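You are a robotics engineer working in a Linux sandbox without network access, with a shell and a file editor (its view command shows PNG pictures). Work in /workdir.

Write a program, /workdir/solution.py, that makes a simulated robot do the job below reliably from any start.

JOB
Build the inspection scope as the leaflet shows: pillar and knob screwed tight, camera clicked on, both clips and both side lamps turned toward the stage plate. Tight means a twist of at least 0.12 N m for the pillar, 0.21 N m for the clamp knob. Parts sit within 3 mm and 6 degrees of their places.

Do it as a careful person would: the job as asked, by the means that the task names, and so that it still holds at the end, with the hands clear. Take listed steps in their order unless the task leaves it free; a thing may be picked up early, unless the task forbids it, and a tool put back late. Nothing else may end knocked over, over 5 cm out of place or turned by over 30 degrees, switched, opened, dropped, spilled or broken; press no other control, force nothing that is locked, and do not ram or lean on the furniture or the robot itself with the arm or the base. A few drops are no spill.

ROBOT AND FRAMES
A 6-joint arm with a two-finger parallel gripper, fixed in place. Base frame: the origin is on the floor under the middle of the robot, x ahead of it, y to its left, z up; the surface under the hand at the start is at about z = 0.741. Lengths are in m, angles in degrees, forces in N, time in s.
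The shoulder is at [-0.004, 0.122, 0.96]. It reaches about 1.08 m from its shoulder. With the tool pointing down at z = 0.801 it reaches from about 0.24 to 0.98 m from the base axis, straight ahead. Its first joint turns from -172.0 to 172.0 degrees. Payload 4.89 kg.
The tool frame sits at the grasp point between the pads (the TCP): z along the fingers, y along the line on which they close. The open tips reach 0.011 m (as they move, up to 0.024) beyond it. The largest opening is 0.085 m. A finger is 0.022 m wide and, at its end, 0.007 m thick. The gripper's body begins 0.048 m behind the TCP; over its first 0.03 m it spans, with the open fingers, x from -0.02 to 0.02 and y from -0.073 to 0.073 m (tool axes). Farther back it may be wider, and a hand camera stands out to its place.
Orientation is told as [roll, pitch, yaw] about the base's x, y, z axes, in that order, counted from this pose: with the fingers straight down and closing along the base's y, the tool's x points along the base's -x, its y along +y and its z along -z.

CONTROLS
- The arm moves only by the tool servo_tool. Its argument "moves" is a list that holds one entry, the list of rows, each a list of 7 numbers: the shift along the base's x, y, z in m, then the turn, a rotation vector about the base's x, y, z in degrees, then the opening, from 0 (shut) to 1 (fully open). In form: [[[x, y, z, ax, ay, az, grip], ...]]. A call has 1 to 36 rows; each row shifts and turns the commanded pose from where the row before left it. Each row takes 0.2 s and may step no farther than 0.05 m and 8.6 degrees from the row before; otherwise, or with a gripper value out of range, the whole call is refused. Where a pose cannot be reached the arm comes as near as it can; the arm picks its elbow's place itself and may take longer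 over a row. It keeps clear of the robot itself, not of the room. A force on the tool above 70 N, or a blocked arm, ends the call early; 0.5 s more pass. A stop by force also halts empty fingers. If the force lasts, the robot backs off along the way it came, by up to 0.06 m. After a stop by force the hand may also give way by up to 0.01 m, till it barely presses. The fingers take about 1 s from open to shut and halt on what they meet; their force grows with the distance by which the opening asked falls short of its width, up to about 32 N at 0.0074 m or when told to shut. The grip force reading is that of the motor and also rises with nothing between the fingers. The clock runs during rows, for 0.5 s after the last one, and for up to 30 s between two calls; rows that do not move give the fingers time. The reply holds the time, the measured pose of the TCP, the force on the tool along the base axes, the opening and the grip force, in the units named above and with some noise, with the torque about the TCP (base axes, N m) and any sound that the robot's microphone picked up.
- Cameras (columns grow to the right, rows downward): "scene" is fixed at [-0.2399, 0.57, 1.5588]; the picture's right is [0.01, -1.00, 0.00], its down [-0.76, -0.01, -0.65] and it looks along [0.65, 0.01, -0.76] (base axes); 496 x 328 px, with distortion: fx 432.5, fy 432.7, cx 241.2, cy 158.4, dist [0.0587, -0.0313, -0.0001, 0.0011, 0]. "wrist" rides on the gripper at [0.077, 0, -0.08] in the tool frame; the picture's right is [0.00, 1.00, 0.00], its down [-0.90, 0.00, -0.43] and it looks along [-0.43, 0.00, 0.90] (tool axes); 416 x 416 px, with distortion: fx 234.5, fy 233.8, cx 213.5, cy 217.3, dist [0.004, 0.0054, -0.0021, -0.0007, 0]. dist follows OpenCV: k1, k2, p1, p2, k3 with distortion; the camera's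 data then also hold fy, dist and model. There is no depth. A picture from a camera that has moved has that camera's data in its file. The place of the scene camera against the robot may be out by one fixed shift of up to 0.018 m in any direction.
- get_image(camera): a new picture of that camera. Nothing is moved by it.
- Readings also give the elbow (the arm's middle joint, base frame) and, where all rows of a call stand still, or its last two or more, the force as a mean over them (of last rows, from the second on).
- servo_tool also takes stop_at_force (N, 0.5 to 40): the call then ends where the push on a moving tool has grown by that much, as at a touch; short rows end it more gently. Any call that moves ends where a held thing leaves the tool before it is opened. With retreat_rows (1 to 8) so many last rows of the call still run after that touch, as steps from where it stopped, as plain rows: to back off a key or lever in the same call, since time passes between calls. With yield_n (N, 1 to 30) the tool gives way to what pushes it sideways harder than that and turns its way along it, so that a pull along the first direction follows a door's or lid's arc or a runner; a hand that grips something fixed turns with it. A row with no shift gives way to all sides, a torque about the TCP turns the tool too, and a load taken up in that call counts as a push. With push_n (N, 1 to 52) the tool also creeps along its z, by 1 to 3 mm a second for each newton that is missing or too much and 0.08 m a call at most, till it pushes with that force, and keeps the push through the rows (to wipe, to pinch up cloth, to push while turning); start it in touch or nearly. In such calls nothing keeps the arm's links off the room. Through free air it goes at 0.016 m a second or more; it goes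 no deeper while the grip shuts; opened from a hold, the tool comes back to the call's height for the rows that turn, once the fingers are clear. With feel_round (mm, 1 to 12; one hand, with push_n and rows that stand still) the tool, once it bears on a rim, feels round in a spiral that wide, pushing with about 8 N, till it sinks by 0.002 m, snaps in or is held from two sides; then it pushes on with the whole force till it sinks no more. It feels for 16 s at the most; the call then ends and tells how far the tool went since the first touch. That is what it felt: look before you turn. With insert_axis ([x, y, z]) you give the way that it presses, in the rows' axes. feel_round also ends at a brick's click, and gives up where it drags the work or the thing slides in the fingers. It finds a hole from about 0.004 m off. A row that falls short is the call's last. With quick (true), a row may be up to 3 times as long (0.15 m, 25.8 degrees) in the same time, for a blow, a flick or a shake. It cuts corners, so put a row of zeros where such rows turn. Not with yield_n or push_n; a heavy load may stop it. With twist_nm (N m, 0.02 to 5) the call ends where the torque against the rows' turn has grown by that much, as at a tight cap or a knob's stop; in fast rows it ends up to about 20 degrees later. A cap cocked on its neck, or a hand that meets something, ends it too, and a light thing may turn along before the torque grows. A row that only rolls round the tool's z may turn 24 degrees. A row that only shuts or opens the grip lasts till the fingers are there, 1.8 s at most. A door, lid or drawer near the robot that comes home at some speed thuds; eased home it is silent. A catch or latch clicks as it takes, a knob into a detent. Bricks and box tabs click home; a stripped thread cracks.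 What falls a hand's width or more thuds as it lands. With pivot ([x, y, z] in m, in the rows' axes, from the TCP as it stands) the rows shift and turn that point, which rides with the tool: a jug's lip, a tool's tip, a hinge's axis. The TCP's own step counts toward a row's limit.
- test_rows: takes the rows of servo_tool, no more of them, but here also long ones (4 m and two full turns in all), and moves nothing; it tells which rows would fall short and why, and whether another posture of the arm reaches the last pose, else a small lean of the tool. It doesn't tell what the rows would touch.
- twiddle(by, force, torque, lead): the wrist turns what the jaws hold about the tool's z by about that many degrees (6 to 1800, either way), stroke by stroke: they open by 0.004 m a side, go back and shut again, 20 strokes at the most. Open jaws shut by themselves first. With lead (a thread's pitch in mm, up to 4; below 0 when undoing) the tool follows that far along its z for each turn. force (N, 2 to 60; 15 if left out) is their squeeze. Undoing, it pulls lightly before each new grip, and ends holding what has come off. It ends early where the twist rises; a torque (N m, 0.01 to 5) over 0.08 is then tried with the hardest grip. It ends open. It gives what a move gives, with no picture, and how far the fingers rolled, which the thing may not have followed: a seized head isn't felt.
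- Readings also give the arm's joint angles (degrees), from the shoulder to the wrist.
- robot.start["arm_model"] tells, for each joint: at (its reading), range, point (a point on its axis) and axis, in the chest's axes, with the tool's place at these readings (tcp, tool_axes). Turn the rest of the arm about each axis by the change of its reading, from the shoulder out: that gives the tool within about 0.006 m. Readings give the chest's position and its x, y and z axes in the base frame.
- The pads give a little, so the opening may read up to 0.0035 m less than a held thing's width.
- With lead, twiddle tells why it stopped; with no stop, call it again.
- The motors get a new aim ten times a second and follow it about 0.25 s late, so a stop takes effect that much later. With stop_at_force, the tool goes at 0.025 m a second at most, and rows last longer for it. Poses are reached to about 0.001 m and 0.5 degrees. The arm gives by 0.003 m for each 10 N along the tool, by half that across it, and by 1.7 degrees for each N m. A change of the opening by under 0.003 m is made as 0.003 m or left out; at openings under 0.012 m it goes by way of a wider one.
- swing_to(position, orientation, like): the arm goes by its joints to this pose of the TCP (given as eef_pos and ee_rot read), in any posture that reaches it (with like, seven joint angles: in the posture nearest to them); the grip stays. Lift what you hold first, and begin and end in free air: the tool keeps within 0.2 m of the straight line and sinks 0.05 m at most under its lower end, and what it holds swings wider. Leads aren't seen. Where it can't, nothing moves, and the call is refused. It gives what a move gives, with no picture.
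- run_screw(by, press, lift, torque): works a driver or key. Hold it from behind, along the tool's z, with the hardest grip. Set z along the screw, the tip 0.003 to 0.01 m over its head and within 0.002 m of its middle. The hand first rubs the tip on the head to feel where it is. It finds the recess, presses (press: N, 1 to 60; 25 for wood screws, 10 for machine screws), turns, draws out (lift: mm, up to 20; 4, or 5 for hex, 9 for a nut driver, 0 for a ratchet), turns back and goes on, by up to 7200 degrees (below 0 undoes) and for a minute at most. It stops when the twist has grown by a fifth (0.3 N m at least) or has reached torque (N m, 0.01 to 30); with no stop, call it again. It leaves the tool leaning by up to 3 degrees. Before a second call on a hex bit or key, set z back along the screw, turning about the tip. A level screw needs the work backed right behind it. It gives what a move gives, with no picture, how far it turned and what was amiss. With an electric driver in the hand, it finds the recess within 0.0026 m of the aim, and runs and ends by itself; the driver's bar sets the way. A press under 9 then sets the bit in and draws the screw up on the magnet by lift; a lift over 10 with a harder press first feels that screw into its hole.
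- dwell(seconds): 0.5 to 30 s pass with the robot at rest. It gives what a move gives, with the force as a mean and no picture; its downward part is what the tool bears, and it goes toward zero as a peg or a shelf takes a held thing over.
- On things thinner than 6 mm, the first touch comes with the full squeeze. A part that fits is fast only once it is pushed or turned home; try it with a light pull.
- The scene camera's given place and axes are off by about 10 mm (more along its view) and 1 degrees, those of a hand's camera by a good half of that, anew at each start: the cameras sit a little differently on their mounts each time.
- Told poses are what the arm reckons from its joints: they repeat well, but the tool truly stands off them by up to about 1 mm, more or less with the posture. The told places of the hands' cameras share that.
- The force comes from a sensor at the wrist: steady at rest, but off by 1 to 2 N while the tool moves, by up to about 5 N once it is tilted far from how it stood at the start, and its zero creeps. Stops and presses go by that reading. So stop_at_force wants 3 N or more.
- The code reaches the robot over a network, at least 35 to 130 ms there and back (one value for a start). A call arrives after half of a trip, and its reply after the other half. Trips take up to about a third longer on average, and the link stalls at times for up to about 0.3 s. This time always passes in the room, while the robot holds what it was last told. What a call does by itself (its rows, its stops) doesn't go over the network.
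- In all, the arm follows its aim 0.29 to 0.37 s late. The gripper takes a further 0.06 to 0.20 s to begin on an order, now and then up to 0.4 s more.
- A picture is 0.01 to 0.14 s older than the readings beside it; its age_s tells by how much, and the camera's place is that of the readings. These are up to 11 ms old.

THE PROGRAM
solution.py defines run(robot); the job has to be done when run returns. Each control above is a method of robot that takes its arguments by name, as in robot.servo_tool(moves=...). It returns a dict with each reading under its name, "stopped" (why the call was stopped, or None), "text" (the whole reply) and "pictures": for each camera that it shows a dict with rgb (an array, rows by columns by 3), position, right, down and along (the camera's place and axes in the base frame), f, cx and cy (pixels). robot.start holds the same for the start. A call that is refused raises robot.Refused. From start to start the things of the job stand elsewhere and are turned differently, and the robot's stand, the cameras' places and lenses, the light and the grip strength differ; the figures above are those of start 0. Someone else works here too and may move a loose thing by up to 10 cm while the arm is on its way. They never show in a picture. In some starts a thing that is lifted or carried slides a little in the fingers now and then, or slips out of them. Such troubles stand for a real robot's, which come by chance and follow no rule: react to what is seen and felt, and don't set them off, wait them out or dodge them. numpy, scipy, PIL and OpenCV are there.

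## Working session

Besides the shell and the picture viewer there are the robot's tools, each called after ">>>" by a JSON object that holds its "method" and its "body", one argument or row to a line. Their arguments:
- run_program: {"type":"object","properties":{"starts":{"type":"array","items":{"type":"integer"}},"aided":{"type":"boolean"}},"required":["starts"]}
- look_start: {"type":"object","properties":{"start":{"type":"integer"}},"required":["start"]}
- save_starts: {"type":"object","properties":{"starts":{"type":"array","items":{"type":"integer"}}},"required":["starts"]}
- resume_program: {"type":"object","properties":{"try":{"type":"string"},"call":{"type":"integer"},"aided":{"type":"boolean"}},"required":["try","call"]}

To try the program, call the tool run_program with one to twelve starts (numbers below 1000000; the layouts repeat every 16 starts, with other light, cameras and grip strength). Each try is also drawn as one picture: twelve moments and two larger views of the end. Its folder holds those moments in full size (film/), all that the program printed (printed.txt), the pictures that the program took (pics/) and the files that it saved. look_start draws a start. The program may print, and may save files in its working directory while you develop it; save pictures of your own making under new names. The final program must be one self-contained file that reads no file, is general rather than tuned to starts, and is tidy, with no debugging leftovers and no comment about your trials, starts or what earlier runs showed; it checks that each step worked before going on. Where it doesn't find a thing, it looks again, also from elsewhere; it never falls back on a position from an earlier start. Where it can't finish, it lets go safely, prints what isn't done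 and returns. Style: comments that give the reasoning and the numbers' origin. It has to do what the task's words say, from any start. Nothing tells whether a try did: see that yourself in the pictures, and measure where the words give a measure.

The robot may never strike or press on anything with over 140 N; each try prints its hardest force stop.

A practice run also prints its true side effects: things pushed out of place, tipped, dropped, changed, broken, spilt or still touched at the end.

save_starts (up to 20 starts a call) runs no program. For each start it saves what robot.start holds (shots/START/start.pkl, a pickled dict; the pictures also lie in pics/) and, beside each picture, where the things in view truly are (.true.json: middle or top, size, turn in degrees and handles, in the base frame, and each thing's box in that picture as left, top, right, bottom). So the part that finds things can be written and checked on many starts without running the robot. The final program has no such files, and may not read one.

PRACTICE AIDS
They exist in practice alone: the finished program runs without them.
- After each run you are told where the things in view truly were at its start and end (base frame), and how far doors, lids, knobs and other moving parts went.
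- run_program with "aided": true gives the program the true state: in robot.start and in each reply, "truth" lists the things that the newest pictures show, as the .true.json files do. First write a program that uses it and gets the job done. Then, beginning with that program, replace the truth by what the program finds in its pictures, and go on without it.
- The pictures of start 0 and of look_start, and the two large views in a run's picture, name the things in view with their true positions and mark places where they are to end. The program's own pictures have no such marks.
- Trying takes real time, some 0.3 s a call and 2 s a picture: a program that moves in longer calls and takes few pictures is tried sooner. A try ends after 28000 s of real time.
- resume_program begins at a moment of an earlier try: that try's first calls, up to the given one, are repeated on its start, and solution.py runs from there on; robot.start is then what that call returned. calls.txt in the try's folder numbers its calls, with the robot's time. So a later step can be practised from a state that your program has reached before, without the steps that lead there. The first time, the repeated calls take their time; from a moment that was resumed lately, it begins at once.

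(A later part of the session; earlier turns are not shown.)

>>> {"method": "run_program", "body": {
  "starts": [75,80,81,82,83,84,85,86,87,88,89],
  "aided": false
}}

```text
start 75: the program ran to its end; ended at 1814 s after 720 calls; force stops 0; side effects: none; picture: runs/035_start75/film.png
truly, at the start (base frame, m): scope base middle [0.412, 0.624, 0.76], turned -39.0 degrees; stage plate middle [0.143, 0.61, 0.746], turned 46.0 degrees; stage clip middle [0.454, 0.313, 0.75], turned 103.0 degrees; side lamp middle [0.2, 0.585, 0.749], turned -146.0 degrees; stage clip middle [0.752, 0.543, 0.75], turned -139.0 degrees; side lamp middle [0.294, 0.482, 0.749], turned 13.0 degrees; guide rod middle [0.639, 0.486, 0.813], turned -45.0 degrees; long sleeve middle [0.419, 0.826, 0.772], turned -157.0 degrees; short sleeve middle [0.637, 0.584, 0.757], turned 61.0 degrees; ring lamp middle [0.266, 0.875, 0.751], turned -155.0 degrees; lens arm middle [0.086, 0.768, 0.753], turned -20.0 degrees; top washer middle [0.536, 0.293, 0.757], turned -45.0 degrees; zoom lens middle [0.177, 0.698, 0.789], turned -120.0 degrees; camera adapter middle [0.559, 0.349, 0.767], turned 19.0 degrees; pillar middle [0.684, 0.441, 0.821], turned -45.0 degrees; clamp knob middle [0.473, 0.404, 0.76], turned 173.0 degrees
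truly, at the end (base frame, m): scope base middle [0.411, 0.624, 0.76], turned -39.0 degrees; stage plate middle [0.397, 0.606, 0.76], turned 113.0 degrees; stage clip middle [0.424, 0.585, 0.767], turned 140.0 degrees; side lamp middle [0.378, 0.674, 0.793], turned -72.0 degrees; stage clip middle [0.371, 0.628, 0.767], turned -39.0 degrees; side lamp middle [0.467, 0.601, 0.793], turned 173.0 degrees; guide rod middle [0.467, 0.692, 0.822], turned 82.0 degrees; long sleeve middle [0.448, 0.668, 0.786], turned -126.0 degrees; short sleeve middle [0.448, 0.668, 0.849], turned 10.0 degrees; ring lamp middle [0.423, 0.639, 0.825], turned -41.0 degrees; lens arm middle [0.427, 0.643, 0.875], turned -40.0 degrees; top washer middle [0.449, 0.669, 0.889], turned 125.0 degrees; zoom lens middle [0.397, 0.607, 0.884], turned -49.0 degrees; camera adapter middle [0.397, 0.607, 0.933], turned 77.0 degrees; clamp knob middle [0.448, 0.669, 0.905], turned 94.0 degrees; video camera middle [0.397, 0.607, 0.972], turned -40.0 degrees
The scope is built.

start 80: the program ran to its end; ended at 2519 s after 1128 calls; force stops 0; side effects: none; picture: runs/035_start80/film.png
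truly, at the start (base frame, m): scope base middle [0.487, 0.727, 0.76], turned -45.0 degrees; stage plate middle [0.318, 0.658, 0.746], turned 103.0 degrees; stage clip middle [0.341, 0.613, 0.747], turned -172.0 degrees; side lamp middle [0.411, 0.426, 0.749], turned 148.0 degrees; stage clip middle [0.508, 0.482, 0.755], turned -67.0 degrees; side lamp middle [0.532, 0.607, 0.75], turned 100.0 degrees; guide rod middle [0.71, 0.557, 0.813], turned -45.0 degrees; long sleeve middle [0.695, 0.501, 0.777], turned -159.0 degrees; short sleeve middle [0.401, 0.601, 0.757], turned 150.0 degrees; ring lamp middle [0.359, 0.861, 0.751], turned 132.0 degrees; lens arm middle [0.2, 0.905, 0.753], turned -94.0 degrees; top washer middle [0.607, 0.363, 0.757], turned -45.0 degrees; zoom lens middle [0.205, 0.747, 0.789], turned -32.0 degrees; camera adapter middle [0.819, 0.596, 0.762], turned 77.0 degrees; pillar middle [0.755, 0.512, 0.821], turned -45.0 degrees; clamp knob middle [0.378, 0.497, 0.755], turned -176.0 degrees
truly, at the end (base frame, m): scope base middle [0.487, 0.727, 0.76], turned -45.0 degrees; stage plate middle [0.471, 0.711, 0.76], turned 103.0 degrees; stage clip middle [0.447, 0.736, 0.767], turned -43.0 degrees; side lamp middle [0.538, 0.699, 0.792], turned 171.0 degrees; stage clip middle [0.496, 0.687, 0.767], turned 135.0 degrees; side lamp middle [0.457, 0.78, 0.793], turned -82.0 degrees; guide rod middle [0.549, 0.79, 0.822], turned -10.0 degrees; long sleeve middle [0.528, 0.768, 0.786], turned 142.0 degrees; short sleeve middle [0.528, 0.768, 0.849], turned 149.0 degrees; ring lamp middle [0.5, 0.742, 0.825], turned -46.0 degrees; lens arm middle [0.504, 0.745, 0.875], turned -45.0 degrees; top washer middle [0.528, 0.768, 0.889], turned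 107.0 degrees; zoom lens middle [0.471, 0.712, 0.884], turned 25.0 degrees; camera adapter middle [0.47, 0.711, 0.933], turned -177.0 degrees; clamp knob middle [0.528, 0.768, 0.905], turned -45.0 degrees; video camera middle [0.47, 0.711, 0.972], turned -46.0 degrees
The scope is built.

start 81: the program ran to its end; ended at 2230 s after 939 calls; force stops 0; side effects: none; picture: runs/035_start81/film.png
truly, at the start (base frame, m): scope base middle [0.45, 0.518, 0.76], turned -46.0 degrees; stage plate middle [0.267, 0.558, 0.746], turned 123.0 degrees; stage clip middle [0.703, 0.24, 0.747], turned -22.0 degrees; side lamp middle [0.785, 0.351, 0.753], turned -64.0 degrees; stage clip middle [0.219, 0.589, 0.747], turned -126.0 degrees; guide rod middle [0.675, 0.38, 0.813], turned -45.0 degrees; long sleeve middle [0.757, 0.266, 0.771], turned -121.0 degrees; short sleeve middle [0.639, 0.146, 0.756], turned 100.0 degrees; ring lamp middle [0.38, 0.671, 0.751], turned -57.0 degrees; lens arm middle [0.173, 0.683, 0.753], turned 178.0 degrees; top washer middle [0.571, 0.187, 0.757], turned -45.0 degrees; zoom lens middle [0.149, 0.536, 0.789], turned 25.0 degrees; camera adapter middle [0.438, 0.296, 0.767], turned -23.0 degrees; pillar middle [0.72, 0.335, 0.821], turned -45.0 degrees; clamp knob middle [0.779, 0.44, 0.755], turned -56.0 degrees; video camera middle [0.612, 0.43, 0.77], turned -116.0 degrees
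truly, at the end (base frame, m): scope base middle [0.45, 0.518, 0.76], turned -46.0 degrees; stage plate middle [0.434, 0.502, 0.76], turned -19.0 degrees; stage clip middle [0.41, 0.527, 0.767], turned -45.0 degrees; side lamp middle [0.502, 0.489, 0.793], turned 170.0 degrees; stage clip middle [0.458, 0.477, 0.767], turned 136.0 degrees; side lamp middle [0.422, 0.57, 0.792], turned -77.0 degrees; long sleeve middle [0.491, 0.559, 0.786], turned -52.0 degrees; short sleeve middle [0.491, 0.558, 0.849], turned -166.0 degrees; ring lamp middle [0.464, 0.531, 0.825], turned -45.0 degrees; lens arm middle [0.468, 0.535, 0.875], turned -45.0 degrees; top washer middle [0.492, 0.559, 0.889], turned -90.0 degrees; zoom lens middle [0.435, 0.502, 0.884], turned -20.0 degrees; camera adapter middle [0.435, 0.502, 0.933], turned 15.0 degrees; clamp knob middle [0.491, 0.559, 0.905], turned -69.0 degrees; video camera middle [0.434, 0.502, 0.972], turned -45.0 degrees
long sleeve: stopped in row 8: the held thing left the tool; the commanded pose is now the measured one
The scope is built.

start 82: the program ran to its end; ended at 2127 s after 816 calls; force stops 0; side effects: none; picture: runs/035_start82/film.png
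truly, at the start (base frame, m): scope base middle [0.511, 0.671, 0.76], turned -45.0 degrees; stage plate middle [0.343, 0.877, 0.746], turned 138.0 degrees; stage clip middle [0.749, 0.32, 0.745], turned 63.0 degrees; side lamp middle [0.691, 0.261, 0.747], turned 104.0 degrees; stage clip middle [0.348, 0.513, 0.75], turned 148.0 degrees; side lamp middle [0.765, 0.386, 0.753], turned 19.0 degrees; guide rod middle [0.745, 0.522, 0.813], turned -45.0 degrees; long sleeve middle [0.623, 0.393, 0.777], turned 114.0 degrees; short sleeve middle [0.898, 0.633, 0.757], turned -20.0 degrees; ring lamp middle [0.424, 0.925, 0.751], turned 42.0 degrees; lens arm middle [0.182, 0.807, 0.753], turned 160.0 degrees; top washer middle [0.642, 0.328, 0.757], turned -45.0 degrees; zoom lens middle [0.411, 0.76, 0.789], turned -79.0 degrees; camera adapter middle [0.552, 0.334, 0.758], turned -45.0 degrees; pillar middle [0.79, 0.477, 0.821], turned -45.0 degrees; clamp knob middle [0.478, 0.389, 0.755], turned 115.0 degrees
truly, at the end (base frame, m): scope base middle [0.511, 0.671, 0.76], turned -45.0 degrees; stage plate middle [0.495, 0.656, 0.76], turned -136.0 degrees; stage clip middle [0.47, 0.68, 0.767], turned -46.0 degrees; side lamp middle [0.482, 0.723, 0.792], turned -82.0 degrees; stage clip middle [0.519, 0.631, 0.767], turned 134.0 degrees; guide rod middle [0.573, 0.733, 0.822], turned -24.0 degrees; long sleeve middle [0.552, 0.712, 0.786], turned -79.0 degrees; short sleeve middle [0.552, 0.712, 0.849], turned -56.0 degrees; ring lamp middle [0.524, 0.685, 0.825], turned -45.0 degrees; lens arm middle [0.528, 0.689, 0.875], turned -46.0 degrees; top washer middle [0.553, 0.712, 0.889], turned 3.0 degrees; zoom lens middle [0.494, 0.657, 0.884], turned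 -87.0 degrees; camera adapter middle [0.495, 0.657, 0.933], turned 160.0 degrees; clamp knob middle [0.552, 0.712, 0.905], turned -163.0 degrees; video camera middle [0.495, 0.657, 0.972], turned -46.0 degrees
plate: stopped in row 24: the held thing left the tool; the commanded pose is now the measured one
clip: it has shifted in the fingers
The scope is built.

start 83: the program ran to its end; ended at 2029 s after 838 calls; force stops 0; side effects: none; picture: runs/035_start83/film.png
truly, at the start (base frame, m): scope base middle [0.544, 0.559, 0.76], turned -45.0 degrees; stage plate middle [0.386, 0.823, 0.746], turned 17.0 degrees; stage clip middle [0.583, 0.205, 0.748], turned 49.0 degrees; side lamp middle [0.349, 0.571, 0.749], turned -122.0 degrees; stage clip middle [0.701, 0.653, 0.75], turned 78.0 degrees; side lamp middle [0.781, 0.294, 0.754], turned 85.0 degrees; guide rod middle [0.798, 0.391, 0.813], turned -52.0 degrees; long sleeve middle [0.74, 0.607, 0.772], turned 35.0 degrees; short sleeve middle [0.449, 0.359, 0.757], turned -50.0 degrees; ring lamp middle [0.474, 0.69, 0.751], turned -49.0 degrees; lens arm middle [0.271, 0.755, 0.753], turned -134.0 degrees; top washer middle [0.673, 0.211, 0.757], turned -52.0 degrees; zoom lens middle [0.267, 0.637, 0.789], turned -157.0 degrees; camera adapter middle [0.892, 0.391, 0.758], turned -55.0 degrees; pillar middle [0.838, 0.341, 0.821], turned -52.0 degrees; clamp knob middle [0.649, 0.354, 0.761], turned 35.0 degrees
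truly, at the end (base frame, m): scope base middle [0.544, 0.559, 0.76], turned -45.0 degrees; stage plate middle [0.529, 0.543, 0.76], turned 58.0 degrees; stage clip middle [0.554, 0.519, 0.767], turned 135.0 degrees; side lamp middle [0.597, 0.53, 0.793], turned 167.0 degrees; stage clip middle [0.505, 0.567, 0.767], turned -45.0 degrees; side lamp middle [0.516, 0.61, 0.792], turned -79.0 degrees; guide rod middle [0.607, 0.621, 0.822], turned 3.0 degrees; long sleeve middle [0.586, 0.6, 0.786], turned 69.0 degrees; short sleeve middle [0.585, 0.599, 0.849], turned 141.0 degrees; ring lamp middle [0.558, 0.573, 0.825], turned -46.0 degrees; lens arm middle [0.562, 0.576, 0.875], turned -46.0 degrees; top washer middle [0.586, 0.6, 0.889], turned 129.0 degrees; zoom lens middle [0.529, 0.544, 0.884], turned 127.0 degrees; camera adapter middle [0.529, 0.544, 0.933], turned -152.0 degrees; clamp knob middle [0.585, 0.6, 0.905], turned -90.0 degrees; video camera middle [0.529, 0.544, 0.972], turned -46.0 degrees
adapter: stopped in row 13: the held thing left the tool; the commanded pose is now the measured one
The scope is built.

start 84: the program ran to its end; ended at 2368 s after 924 calls; force stops 0; side effects: none; picture: runs/035_start84/film.png
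truly, at the start (base frame, m): scope base middle [0.466, 0.631, 0.76], turned -41.0 degrees; stage plate middle [0.3, 0.673, 0.746], turned -19.0 degrees; stage clip middle [0.565, 0.559, 0.752], turned -111.0 degrees; side lamp middle [0.527, 0.3, 0.753], turned -54.0 degrees; stage clip middle [0.325, 0.647, 0.748], turned -116.0 degrees; side lamp middle [0.869, 0.519, 0.749], turned -149.0 degrees; guide rod middle [0.71, 0.486, 0.813], turned -45.0 degrees; long sleeve middle [0.739, 0.563, 0.772], turned 135.0 degrees; short sleeve middle [0.563, 0.76, 0.757], turned 113.0 degrees; ring lamp middle [0.411, 0.828, 0.751], turned -44.0 degrees; lens arm middle [0.303, 0.879, 0.753], turned -75.0 degrees; top washer middle [0.607, 0.293, 0.757], turned -45.0 degrees; zoom lens middle [0.353, 0.502, 0.789], turned -69.0 degrees; camera adapter middle [0.7, 0.601, 0.762], turned 168.0 degrees; pillar middle [0.755, 0.441, 0.821], turned -45.0 degrees; clamp knob middle [0.394, 0.451, 0.755], turned -45.0 degrees
truly, at the end (base frame, m): scope base middle [0.467, 0.631, 0.76], turned -42.0 degrees; stage plate middle [0.452, 0.615, 0.76], turned -20.0 degrees; stage clip middle [0.478, 0.592, 0.767], turned 139.0 degrees; side lamp middle [0.521, 0.605, 0.793], turned 173.0 degrees; stage clip middle [0.426, 0.638, 0.767], turned -41.0 degrees; side lamp middle [0.436, 0.68, 0.792], turned -75.0 degrees; guide rod middle [0.525, 0.697, 0.822], turned -177.0 degrees; long sleeve middle [0.505, 0.675, 0.786], turned -87.0 degrees; short sleeve middle [0.505, 0.674, 0.849], turned 149.0 degrees; ring lamp middle [0.479, 0.646, 0.825], turned -42.0 degrees; lens arm middle [0.483, 0.65, 0.875], turned -42.0 degrees; top washer middle [0.506, 0.675, 0.889], turned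 78.0 degrees; zoom lens middle [0.451, 0.615, 0.884], turned -92.0 degrees; camera adapter middle [0.451, 0.616, 0.933], turned 40.0 degrees; clamp knob middle [0.505, 0.675, 0.905], turned 178.0 degrees; video camera middle [0.451, 0.615, 0.972], turned -42.0 degrees
pillar: things have moved
clip: things have moved
The scope is built.

start 85: the program ran to its end; ended at 2069 s after 795 calls; force stops 0; side effects: none; picture: runs/035_start85/film.png
truly, at the start (base frame, m): scope base middle [0.365, 0.653, 0.76], turned -45.0 degrees; stage plate middle [0.212, 0.56, 0.746], turned 91.0 degrees; stage clip middle [0.479, 0.272, 0.75], turned -173.0 degrees; side lamp middle [0.529, 0.444, 0.754], turned 53.0 degrees; stage clip middle [0.609, 0.34, 0.755], turned -29.0 degrees; side lamp middle [0.392, 0.367, 0.749], turned 29.0 degrees; guide rod middle [0.66, 0.478, 0.813], turned -49.0 degrees; long sleeve middle [0.293, 0.81, 0.772], turned 50.0 degrees; short sleeve middle [0.59, 0.661, 0.757], turned 160.0 degrees; ring lamp middle [0.18, 0.771, 0.751], turned 47.0 degrees; lens arm middle [0.355, 0.931, 0.753], turned 127.0 degrees; top washer middle [0.544, 0.292, 0.757], turned -49.0 degrees; zoom lens middle [0.125, 0.646, 0.789], turned -149.0 degrees; camera adapter middle [0.601, 0.5, 0.767], turned -103.0 degrees; pillar middle [0.702, 0.43, 0.821], turned -49.0 degrees; clamp knob middle [0.755, 0.543, 0.755], turned -150.0 degrees
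truly, at the end (base frame, m): scope base middle [0.366, 0.653, 0.76], turned -45.0 degrees; stage plate middle [0.35, 0.637, 0.76], turned 133.0 degrees; stage clip middle [0.374, 0.613, 0.767], turned 135.0 degrees; side lamp middle [0.338, 0.704, 0.792], turned -79.0 degrees; stage clip middle [0.326, 0.662, 0.767], turned -45.0 degrees; side lamp middle [0.416, 0.624, 0.792], turned 171.0 degrees; guide rod middle [0.428, 0.715, 0.822], turned -97.0 degrees; long sleeve middle [0.407, 0.694, 0.786], turned 33.0 degrees; short sleeve middle [0.407, 0.694, 0.849], turned 120.0 degrees; ring lamp middle [0.379, 0.667, 0.825], turned -46.0 degrees; lens arm middle [0.383, 0.671, 0.875], turned -46.0 degrees; top washer middle [0.407, 0.695, 0.889], turned 164.0 degrees; zoom lens middle [0.35, 0.639, 0.884], turned -41.0 degrees; camera adapter middle [0.349, 0.638, 0.933], turned -34.0 degrees; clamp knob middle [0.407, 0.694, 0.905], turned -96.0 degrees; video camera middle [0.349, 0.638, 0.972], turned -46.0 degrees
lamp: no free way for the arm
The scope is built.

start 86: the program ran to its end; ended at 1949 s after 766 calls; force stops 0; side effects: none; picture: runs/035_start86/film.png
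truly, at the start (base frame, m): scope base middle [0.534, 0.539, 0.76], turned -43.0 degrees; stage plate middle [0.251, 0.673, 0.746], turned -171.0 degrees; stage clip middle [0.7, 0.588, 0.75], turned -125.0 degrees; side lamp middle [0.693, 0.419, 0.754], turned 70.0 degrees; stage clip middle [0.831, 0.261, 0.748], turned 29.0 degrees; side lamp middle [0.507, 0.306, 0.749], turned -163.0 degrees; guide rod middle [0.781, 0.416, 0.813], turned -45.0 degrees; long sleeve middle [0.758, 0.375, 0.777], turned 159.0 degrees; short sleeve middle [0.76, 0.196, 0.756], turned -59.0 degrees; ring lamp middle [0.479, 0.711, 0.751], turned -45.0 degrees; lens arm middle [0.394, 0.859, 0.753], turned 17.0 degrees; top washer middle [0.677, 0.222, 0.757], turned -45.0 degrees; zoom lens middle [0.37, 0.477, 0.789], turned -28.0 degrees; camera adapter middle [0.464, 0.397, 0.762], turned 112.0 degrees; pillar middle [0.826, 0.371, 0.821], turned -45.0 degrees; clamp knob middle [0.684, 0.133, 0.755], turned 111.0 degrees
truly, at the end (base frame, m): scope base middle [0.534, 0.539, 0.76], turned -42.0 degrees; stage plate middle [0.519, 0.522, 0.76], turned -1.0 degrees; stage clip middle [0.544, 0.499, 0.767], turned 138.0 degrees; side lamp middle [0.503, 0.59, 0.793], turned -75.0 degrees; stage clip middle [0.493, 0.546, 0.767], turned -43.0 degrees; side lamp middle [0.588, 0.513, 0.793], turned 171.0 degrees; guide rod middle [0.593, 0.604, 0.822], turned -155.0 degrees; long sleeve middle [0.573, 0.582, 0.786], turned -101.0 degrees; short sleeve middle [0.573, 0.582, 0.849], turned -123.0 degrees; ring lamp middle [0.547, 0.553, 0.825], turned -42.0 degrees; lens arm middle [0.551, 0.557, 0.875], turned -42.0 degrees; top washer middle [0.573, 0.582, 0.889],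 turned -118.0 degrees; zoom lens middle [0.521, 0.522, 0.884], turned -174.0 degrees; camera adapter middle [0.521, 0.522, 0.933], turned -103.0 degrees; clamp knob middle [0.573, 0.582, 0.905], turned 152.0 degrees; video camera middle [0.521, 0.522, 0.972], turned -42.0 degrees
The scope is built.

start 87: the program ran to its end; ended at 1940 s after 769 calls; force stops 0; side effects: none; picture: runs/035_start87/film.png
truly, at the start (base frame, m): scope base middle [0.75, 0.014, 0.76], turned -90.0 degrees; stage plate middle [0.778, 0.278, 0.746], turned 98.0 degrees; stage clip middle [0.522, -0.114, 0.75], turned 67.0 degrees; side lamp middle [0.897, -0.11, 0.749], turned 69.0 degrees; stage clip middle [0.575, -0.053, 0.75], turned 146.0 degrees; side lamp middle [0.73, -0.255, 0.754], turned -134.0 degrees; guide rod middle [0.796, -0.258, 0.813], turned -90.0 degrees; long sleeve middle [0.494, -0.3, 0.772], turned 97.0 degrees; short sleeve middle [0.624, -0.201, 0.762], turned -1.0 degrees; ring lamp middle [0.753, 0.186, 0.751], turned -86.0 degrees; lens arm middle [0.571, 0.355, 0.753], turned 75.0 degrees; top washer middle [0.586, -0.322, 0.757], turned -90.0 degrees; zoom lens middle [0.614, 0.176, 0.789], turned -22.0 degrees; camera adapter middle [0.958, -0.306, 0.762], turned -77.0 degrees; clamp knob middle [0.729, -0.396, 0.755], turned 50.0 degrees; video camera middle [0.753, -0.116, 0.77], turned -167.0 degrees
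truly, at the end (base frame, m): scope base middle [0.75, 0.014, 0.76], turned -90.0 degrees; stage plate middle [0.728, 0.014, 0.76], turned 59.0 degrees; stage clip middle [0.728, 0.049, 0.767], turned -89.0 degrees; side lamp middle [0.765, 0.07, 0.792], turned -125.0 degrees; side lamp middle [0.768, -0.043, 0.793], turned 123.0 degrees; guide rod middle [0.838, 0.015, 0.822], turned 159.0 degrees; long sleeve middle [0.808, 0.014, 0.786], turned -51.0 degrees; short sleeve middle [0.808, 0.014, 0.849], turned -2.0 degrees; ring lamp middle [0.769, 0.015, 0.825], turned -91.0 degrees; lens arm middle [0.775, 0.014, 0.875], turned -89.0 degrees; top washer middle [0.808, 0.014, 0.889], turned -174.0 degrees; zoom lens middle [0.728, 0.013, 0.884], turned 156.0 degrees; camera adapter middle [0.728, 0.013, 0.933], turned 146.0 degrees; clamp knob middle [0.808, 0.014, 0.905], turned 166.0 degrees; video camera middle [0.728, 0.013, 0.972], turned -89.0 degrees
The scope is built.

start 88: the program ran to its end; ended at 1910 s after 737 calls; force stops 0; side effects: none; picture: runs/035_start88/film.png
truly, at the start (base frame, m): scope base middle [0.514, 0.669, 0.76], turned -47.0 degrees; stage plate middle [0.437, 0.921, 0.746], turned 93.0 degrees; stage clip middle [0.417, 0.548, 0.75], turned 123.0 degrees; side lamp middle [0.701, 0.614, 0.752], turned 105.0 degrees; stage clip middle [0.581, 0.504, 0.755], turned -95.0 degrees; side lamp middle [0.468, 0.373, 0.747], turned 15.0 degrees; guide rod middle [0.745, 0.522, 0.813], turned -45.0 degrees; long sleeve middle [0.31, 0.631, 0.772], turned 48.0 degrees; short sleeve middle [0.572, 0.303, 0.757], turned -68.0 degrees; ring lamp middle [0.362, 0.79, 0.751], turned -54.0 degrees;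 lens arm middle [0.207, 0.808, 0.753], turned -27.0 degrees; top washer middle [0.642, 0.328, 0.757], turned -45.0 degrees; zoom lens middle [0.33, 0.542, 0.789], turned -28.0 degrees; camera adapter middle [0.617, 0.433, 0.767], turned -40.0 degrees; pillar middle [0.791, 0.477, 0.821], turned -45.0 degrees; clamp knob middle [0.778, 0.591, 0.755], turned 72.0 degrees
truly, at the end (base frame, m): scope base middle [0.514, 0.669, 0.76], turned -47.0 degrees; stage plate middle [0.498, 0.654, 0.76], turned -10.0 degrees; stage clip middle [0.522, 0.629, 0.767], turned 133.0 degrees; side lamp middle [0.487, 0.721, 0.792], turned -82.0 degrees; stage clip middle [0.474, 0.68, 0.767], turned -47.0 degrees; side lamp middle [0.564, 0.639, 0.792], turned 166.0 degrees; guide rod middle [0.578, 0.729, 0.822], turned -2.0 degrees; long sleeve middle [0.557, 0.709, 0.786], turned -164.0 degrees; short sleeve middle [0.556, 0.709, 0.849], turned -174.0 degrees; ring lamp middle [0.528, 0.683, 0.825], turned -48.0 degrees; lens arm middle [0.532, 0.686, 0.875], turned -47.0 degrees; top washer middle [0.557, 0.709, 0.889], turned 14.0 degrees; zoom lens middle [0.498, 0.654, 0.884], turned -28.0 degrees; camera adapter middle [0.497, 0.653, 0.933], turned 152.0 degrees; clamp knob middle [0.556, 0.709, 0.905], turned -14.0 degrees; video camera middle [0.497, 0.653, 0.972], turned -46.0 degrees
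The scope is built.

start 89: the program ran to its end; ended at 1906 s after 749 calls; force stops 0; side effects: none; picture: runs/035_start89/film.png
truly, at the start (base frame, m): scope base middle [0.509, 0.523, 0.76], turned -45.0 degrees; stage plate middle [0.207, 0.622, 0.746], turned 71.0 degrees; stage clip middle [0.362, 0.37, 0.75], turned -143.0 degrees; side lamp middle [0.272, 0.588, 0.749], turned 114.0 degrees; stage clip middle [0.527, 0.242, 0.75], turned -5.0 degrees; side lamp middle [0.432, 0.372, 0.749], turned 146.0 degrees; guide rod middle [0.761, 0.382, 0.813], turned -41.0 degrees; long sleeve middle [0.697, 0.433, 0.777], turned -81.0 degrees; short sleeve middle [0.836, 0.431, 0.757], turned 166.0 degrees; ring lamp middle [0.406, 0.669, 0.751], turned -19.0 degrees; lens arm middle [0.317, 0.832, 0.753], turned -84.0 degrees; top washer middle [0.671, 0.181, 0.757], turned -41.0 degrees; zoom lens middle [0.289, 0.475, 0.789], turned -80.0 degrees; camera adapter middle [0.522, 0.288, 0.767], turned -75.0 degrees; pillar middle [0.809, 0.34, 0.821], turned -41.0 degrees; clamp knob middle [0.714, 0.322, 0.76], turned -170.0 degrees
truly, at the end (base frame, m): scope base middle [0.509, 0.524, 0.76], turned -45.0 degrees; stage plate middle [0.493, 0.508, 0.76], turned -83.0 degrees; stage clip middle [0.518, 0.484, 0.767], turned 136.0 degrees; side lamp middle [0.562, 0.495, 0.793], turned 168.0 degrees; stage clip middle [0.469, 0.533, 0.767], turned -45.0 degrees; side lamp middle [0.481, 0.575, 0.792], turned -77.0 degrees; guide rod middle [0.571, 0.586, 0.822], turned 126.0 degrees; long sleeve middle [0.55, 0.564, 0.786], turned -147.0 degrees; short sleeve middle [0.55, 0.564, 0.849], turned 175.0 degrees; ring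 lamp middle [0.522, 0.538, 0.825], turned -46.0 degrees; lens arm middle [0.527, 0.541, 0.875], turned -45.0 degrees; top washer middle [0.551, 0.564, 0.889], turned 165.0 degrees; zoom lens middle [0.494, 0.509, 0.884], turned -37.0 degrees; camera adapter middle [0.494, 0.509, 0.933], turned 128.0 degrees; clamp knob middle [0.55, 0.565, 0.905], turned -81.0 degrees; video camera middle [0.494, 0.509, 0.972], turned -45.0 degrees
ring lamp: things have moved
The scope is built.
```

```bash
cd /workdir; python dev/crop.py 035_start81 "[0.513,0.579,0.85]" 720 939 0.075 0.4 v/d1.png; python dev/crop.py 035_start82 "[0.563,0.642,0.795]" 690 816 0.06 0.4 v/d2.png; python dev/crop.py 035_start87 "[0.728,-0.021,0.767]" 600 769 0.045 0.4 v/d3.png
python - <<'E'
import cv2,numpy as np,glob
cv2.imwrite('/workdir/v/a.png',np.vstack([cv2.imread(f'/workdir/v/d{k}.png')[-500:] for k in (1,2,3)]))
ims=[]
for s in [75,*range(80,90)]:
    im=cv2.imread(sorted(glob.glob(f'/workdir/runs/035_start{s}/film/*.png'))[-1]);im=cv2.resize(im,(496,328));cv2.putText(im,str(s),(440,24),0,.7,(0,255,255),2);ims.append(im)
ims.append(ims[0]*0)
cv2.imwrite('/workdir/v/b.png',np.vstack([np.hstack(ims[k:k+3]) for k in range(0,12,3)]))
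E
cmp solution.py runs/035_start89/solution.py && echo same; grep -n -i "start [0-9]\|trial\|earlier run\|debug\|open(\|imwrite\|truth\|pickle" solution.py
```

```text
[734, 777, 790, 792, 794, 797, 808, 813, 821, 823, 825, 827, 829, 831, 848, 851, 854, 861, 863, 880, 883, 886, 893, 895, 897, 916, 919, 922, 936, 938]
[693, 695, 699, 701, 703, 705, 720, 723, 726, 733, 735, 757, 760, 763, 770, 773, 775, 793, 796, 799, 813, 815]
[602, 605, 608, 615, 622, 631, 633, 635, 638, 646, 648, 652, 654, 656, 662, 674, 677, 680, 687, 689, 711, 714, 717, 724, 726, 728, 730, 734, 739, 745, 747, 750, 753, 766, 768]
same
```

View /workdir/v/a.png

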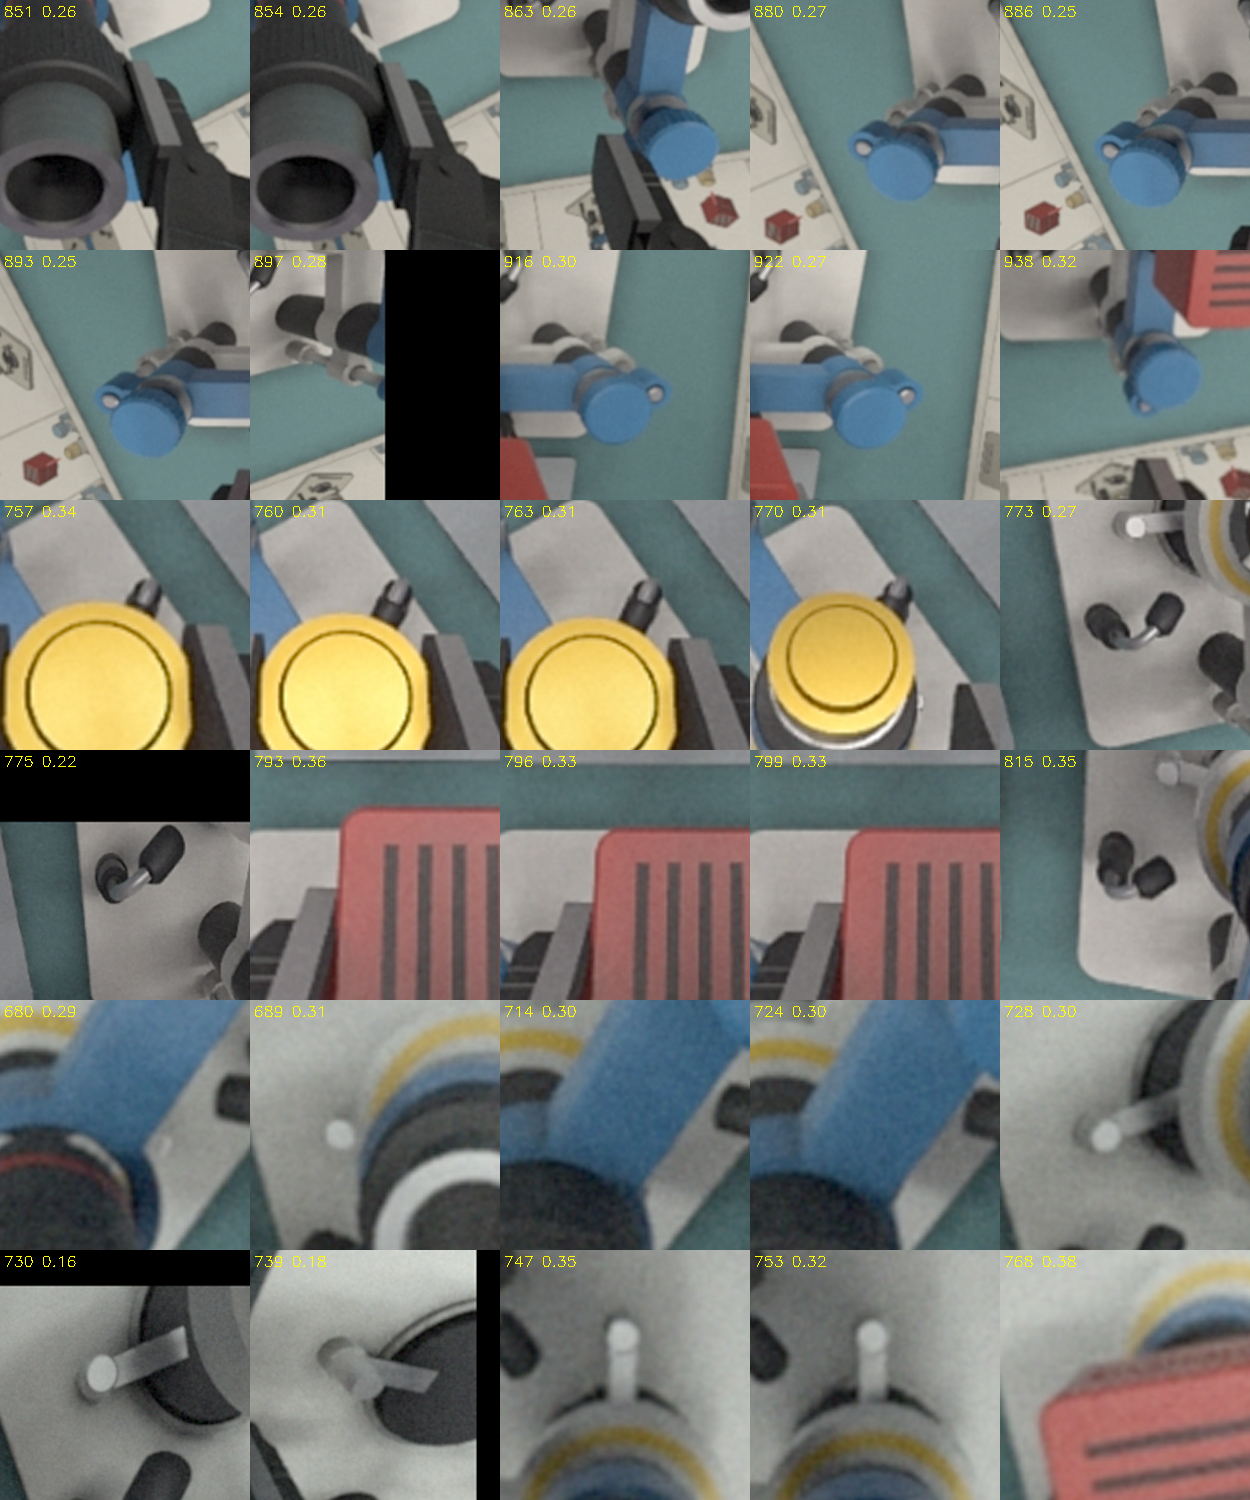

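View /workdir/v/b.png

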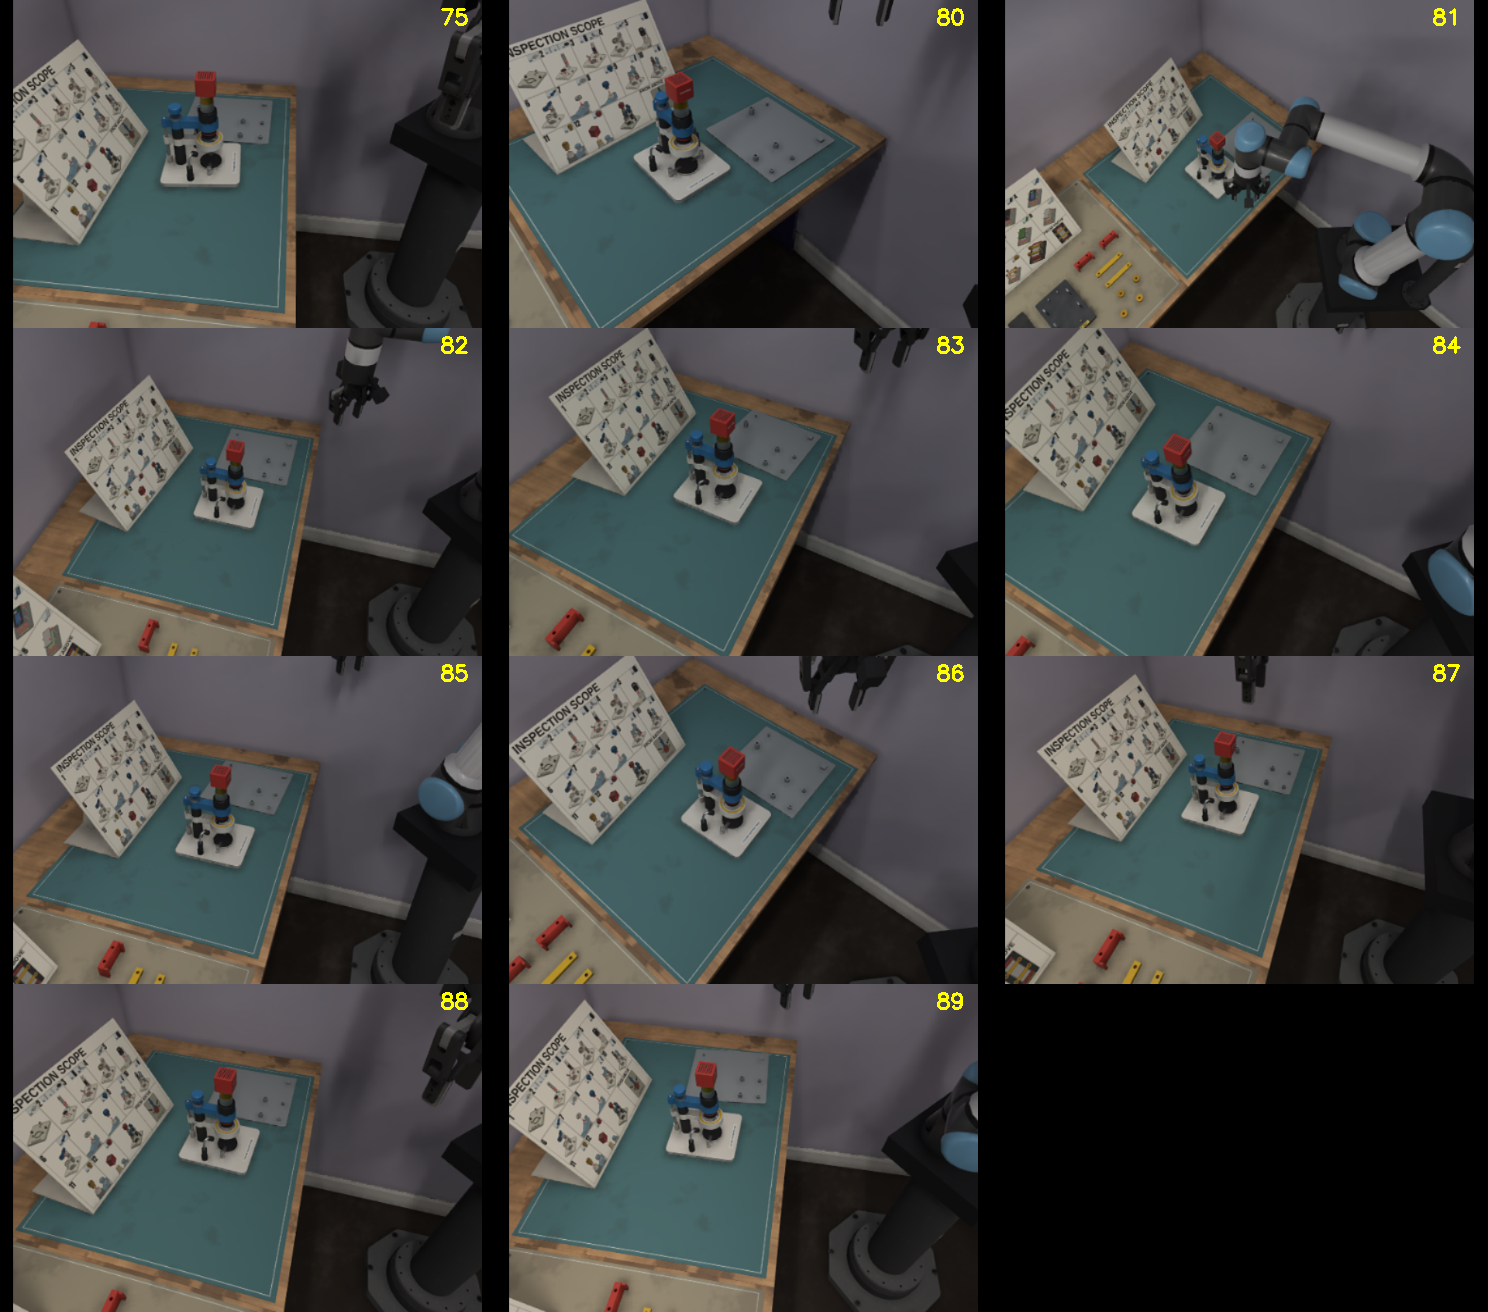

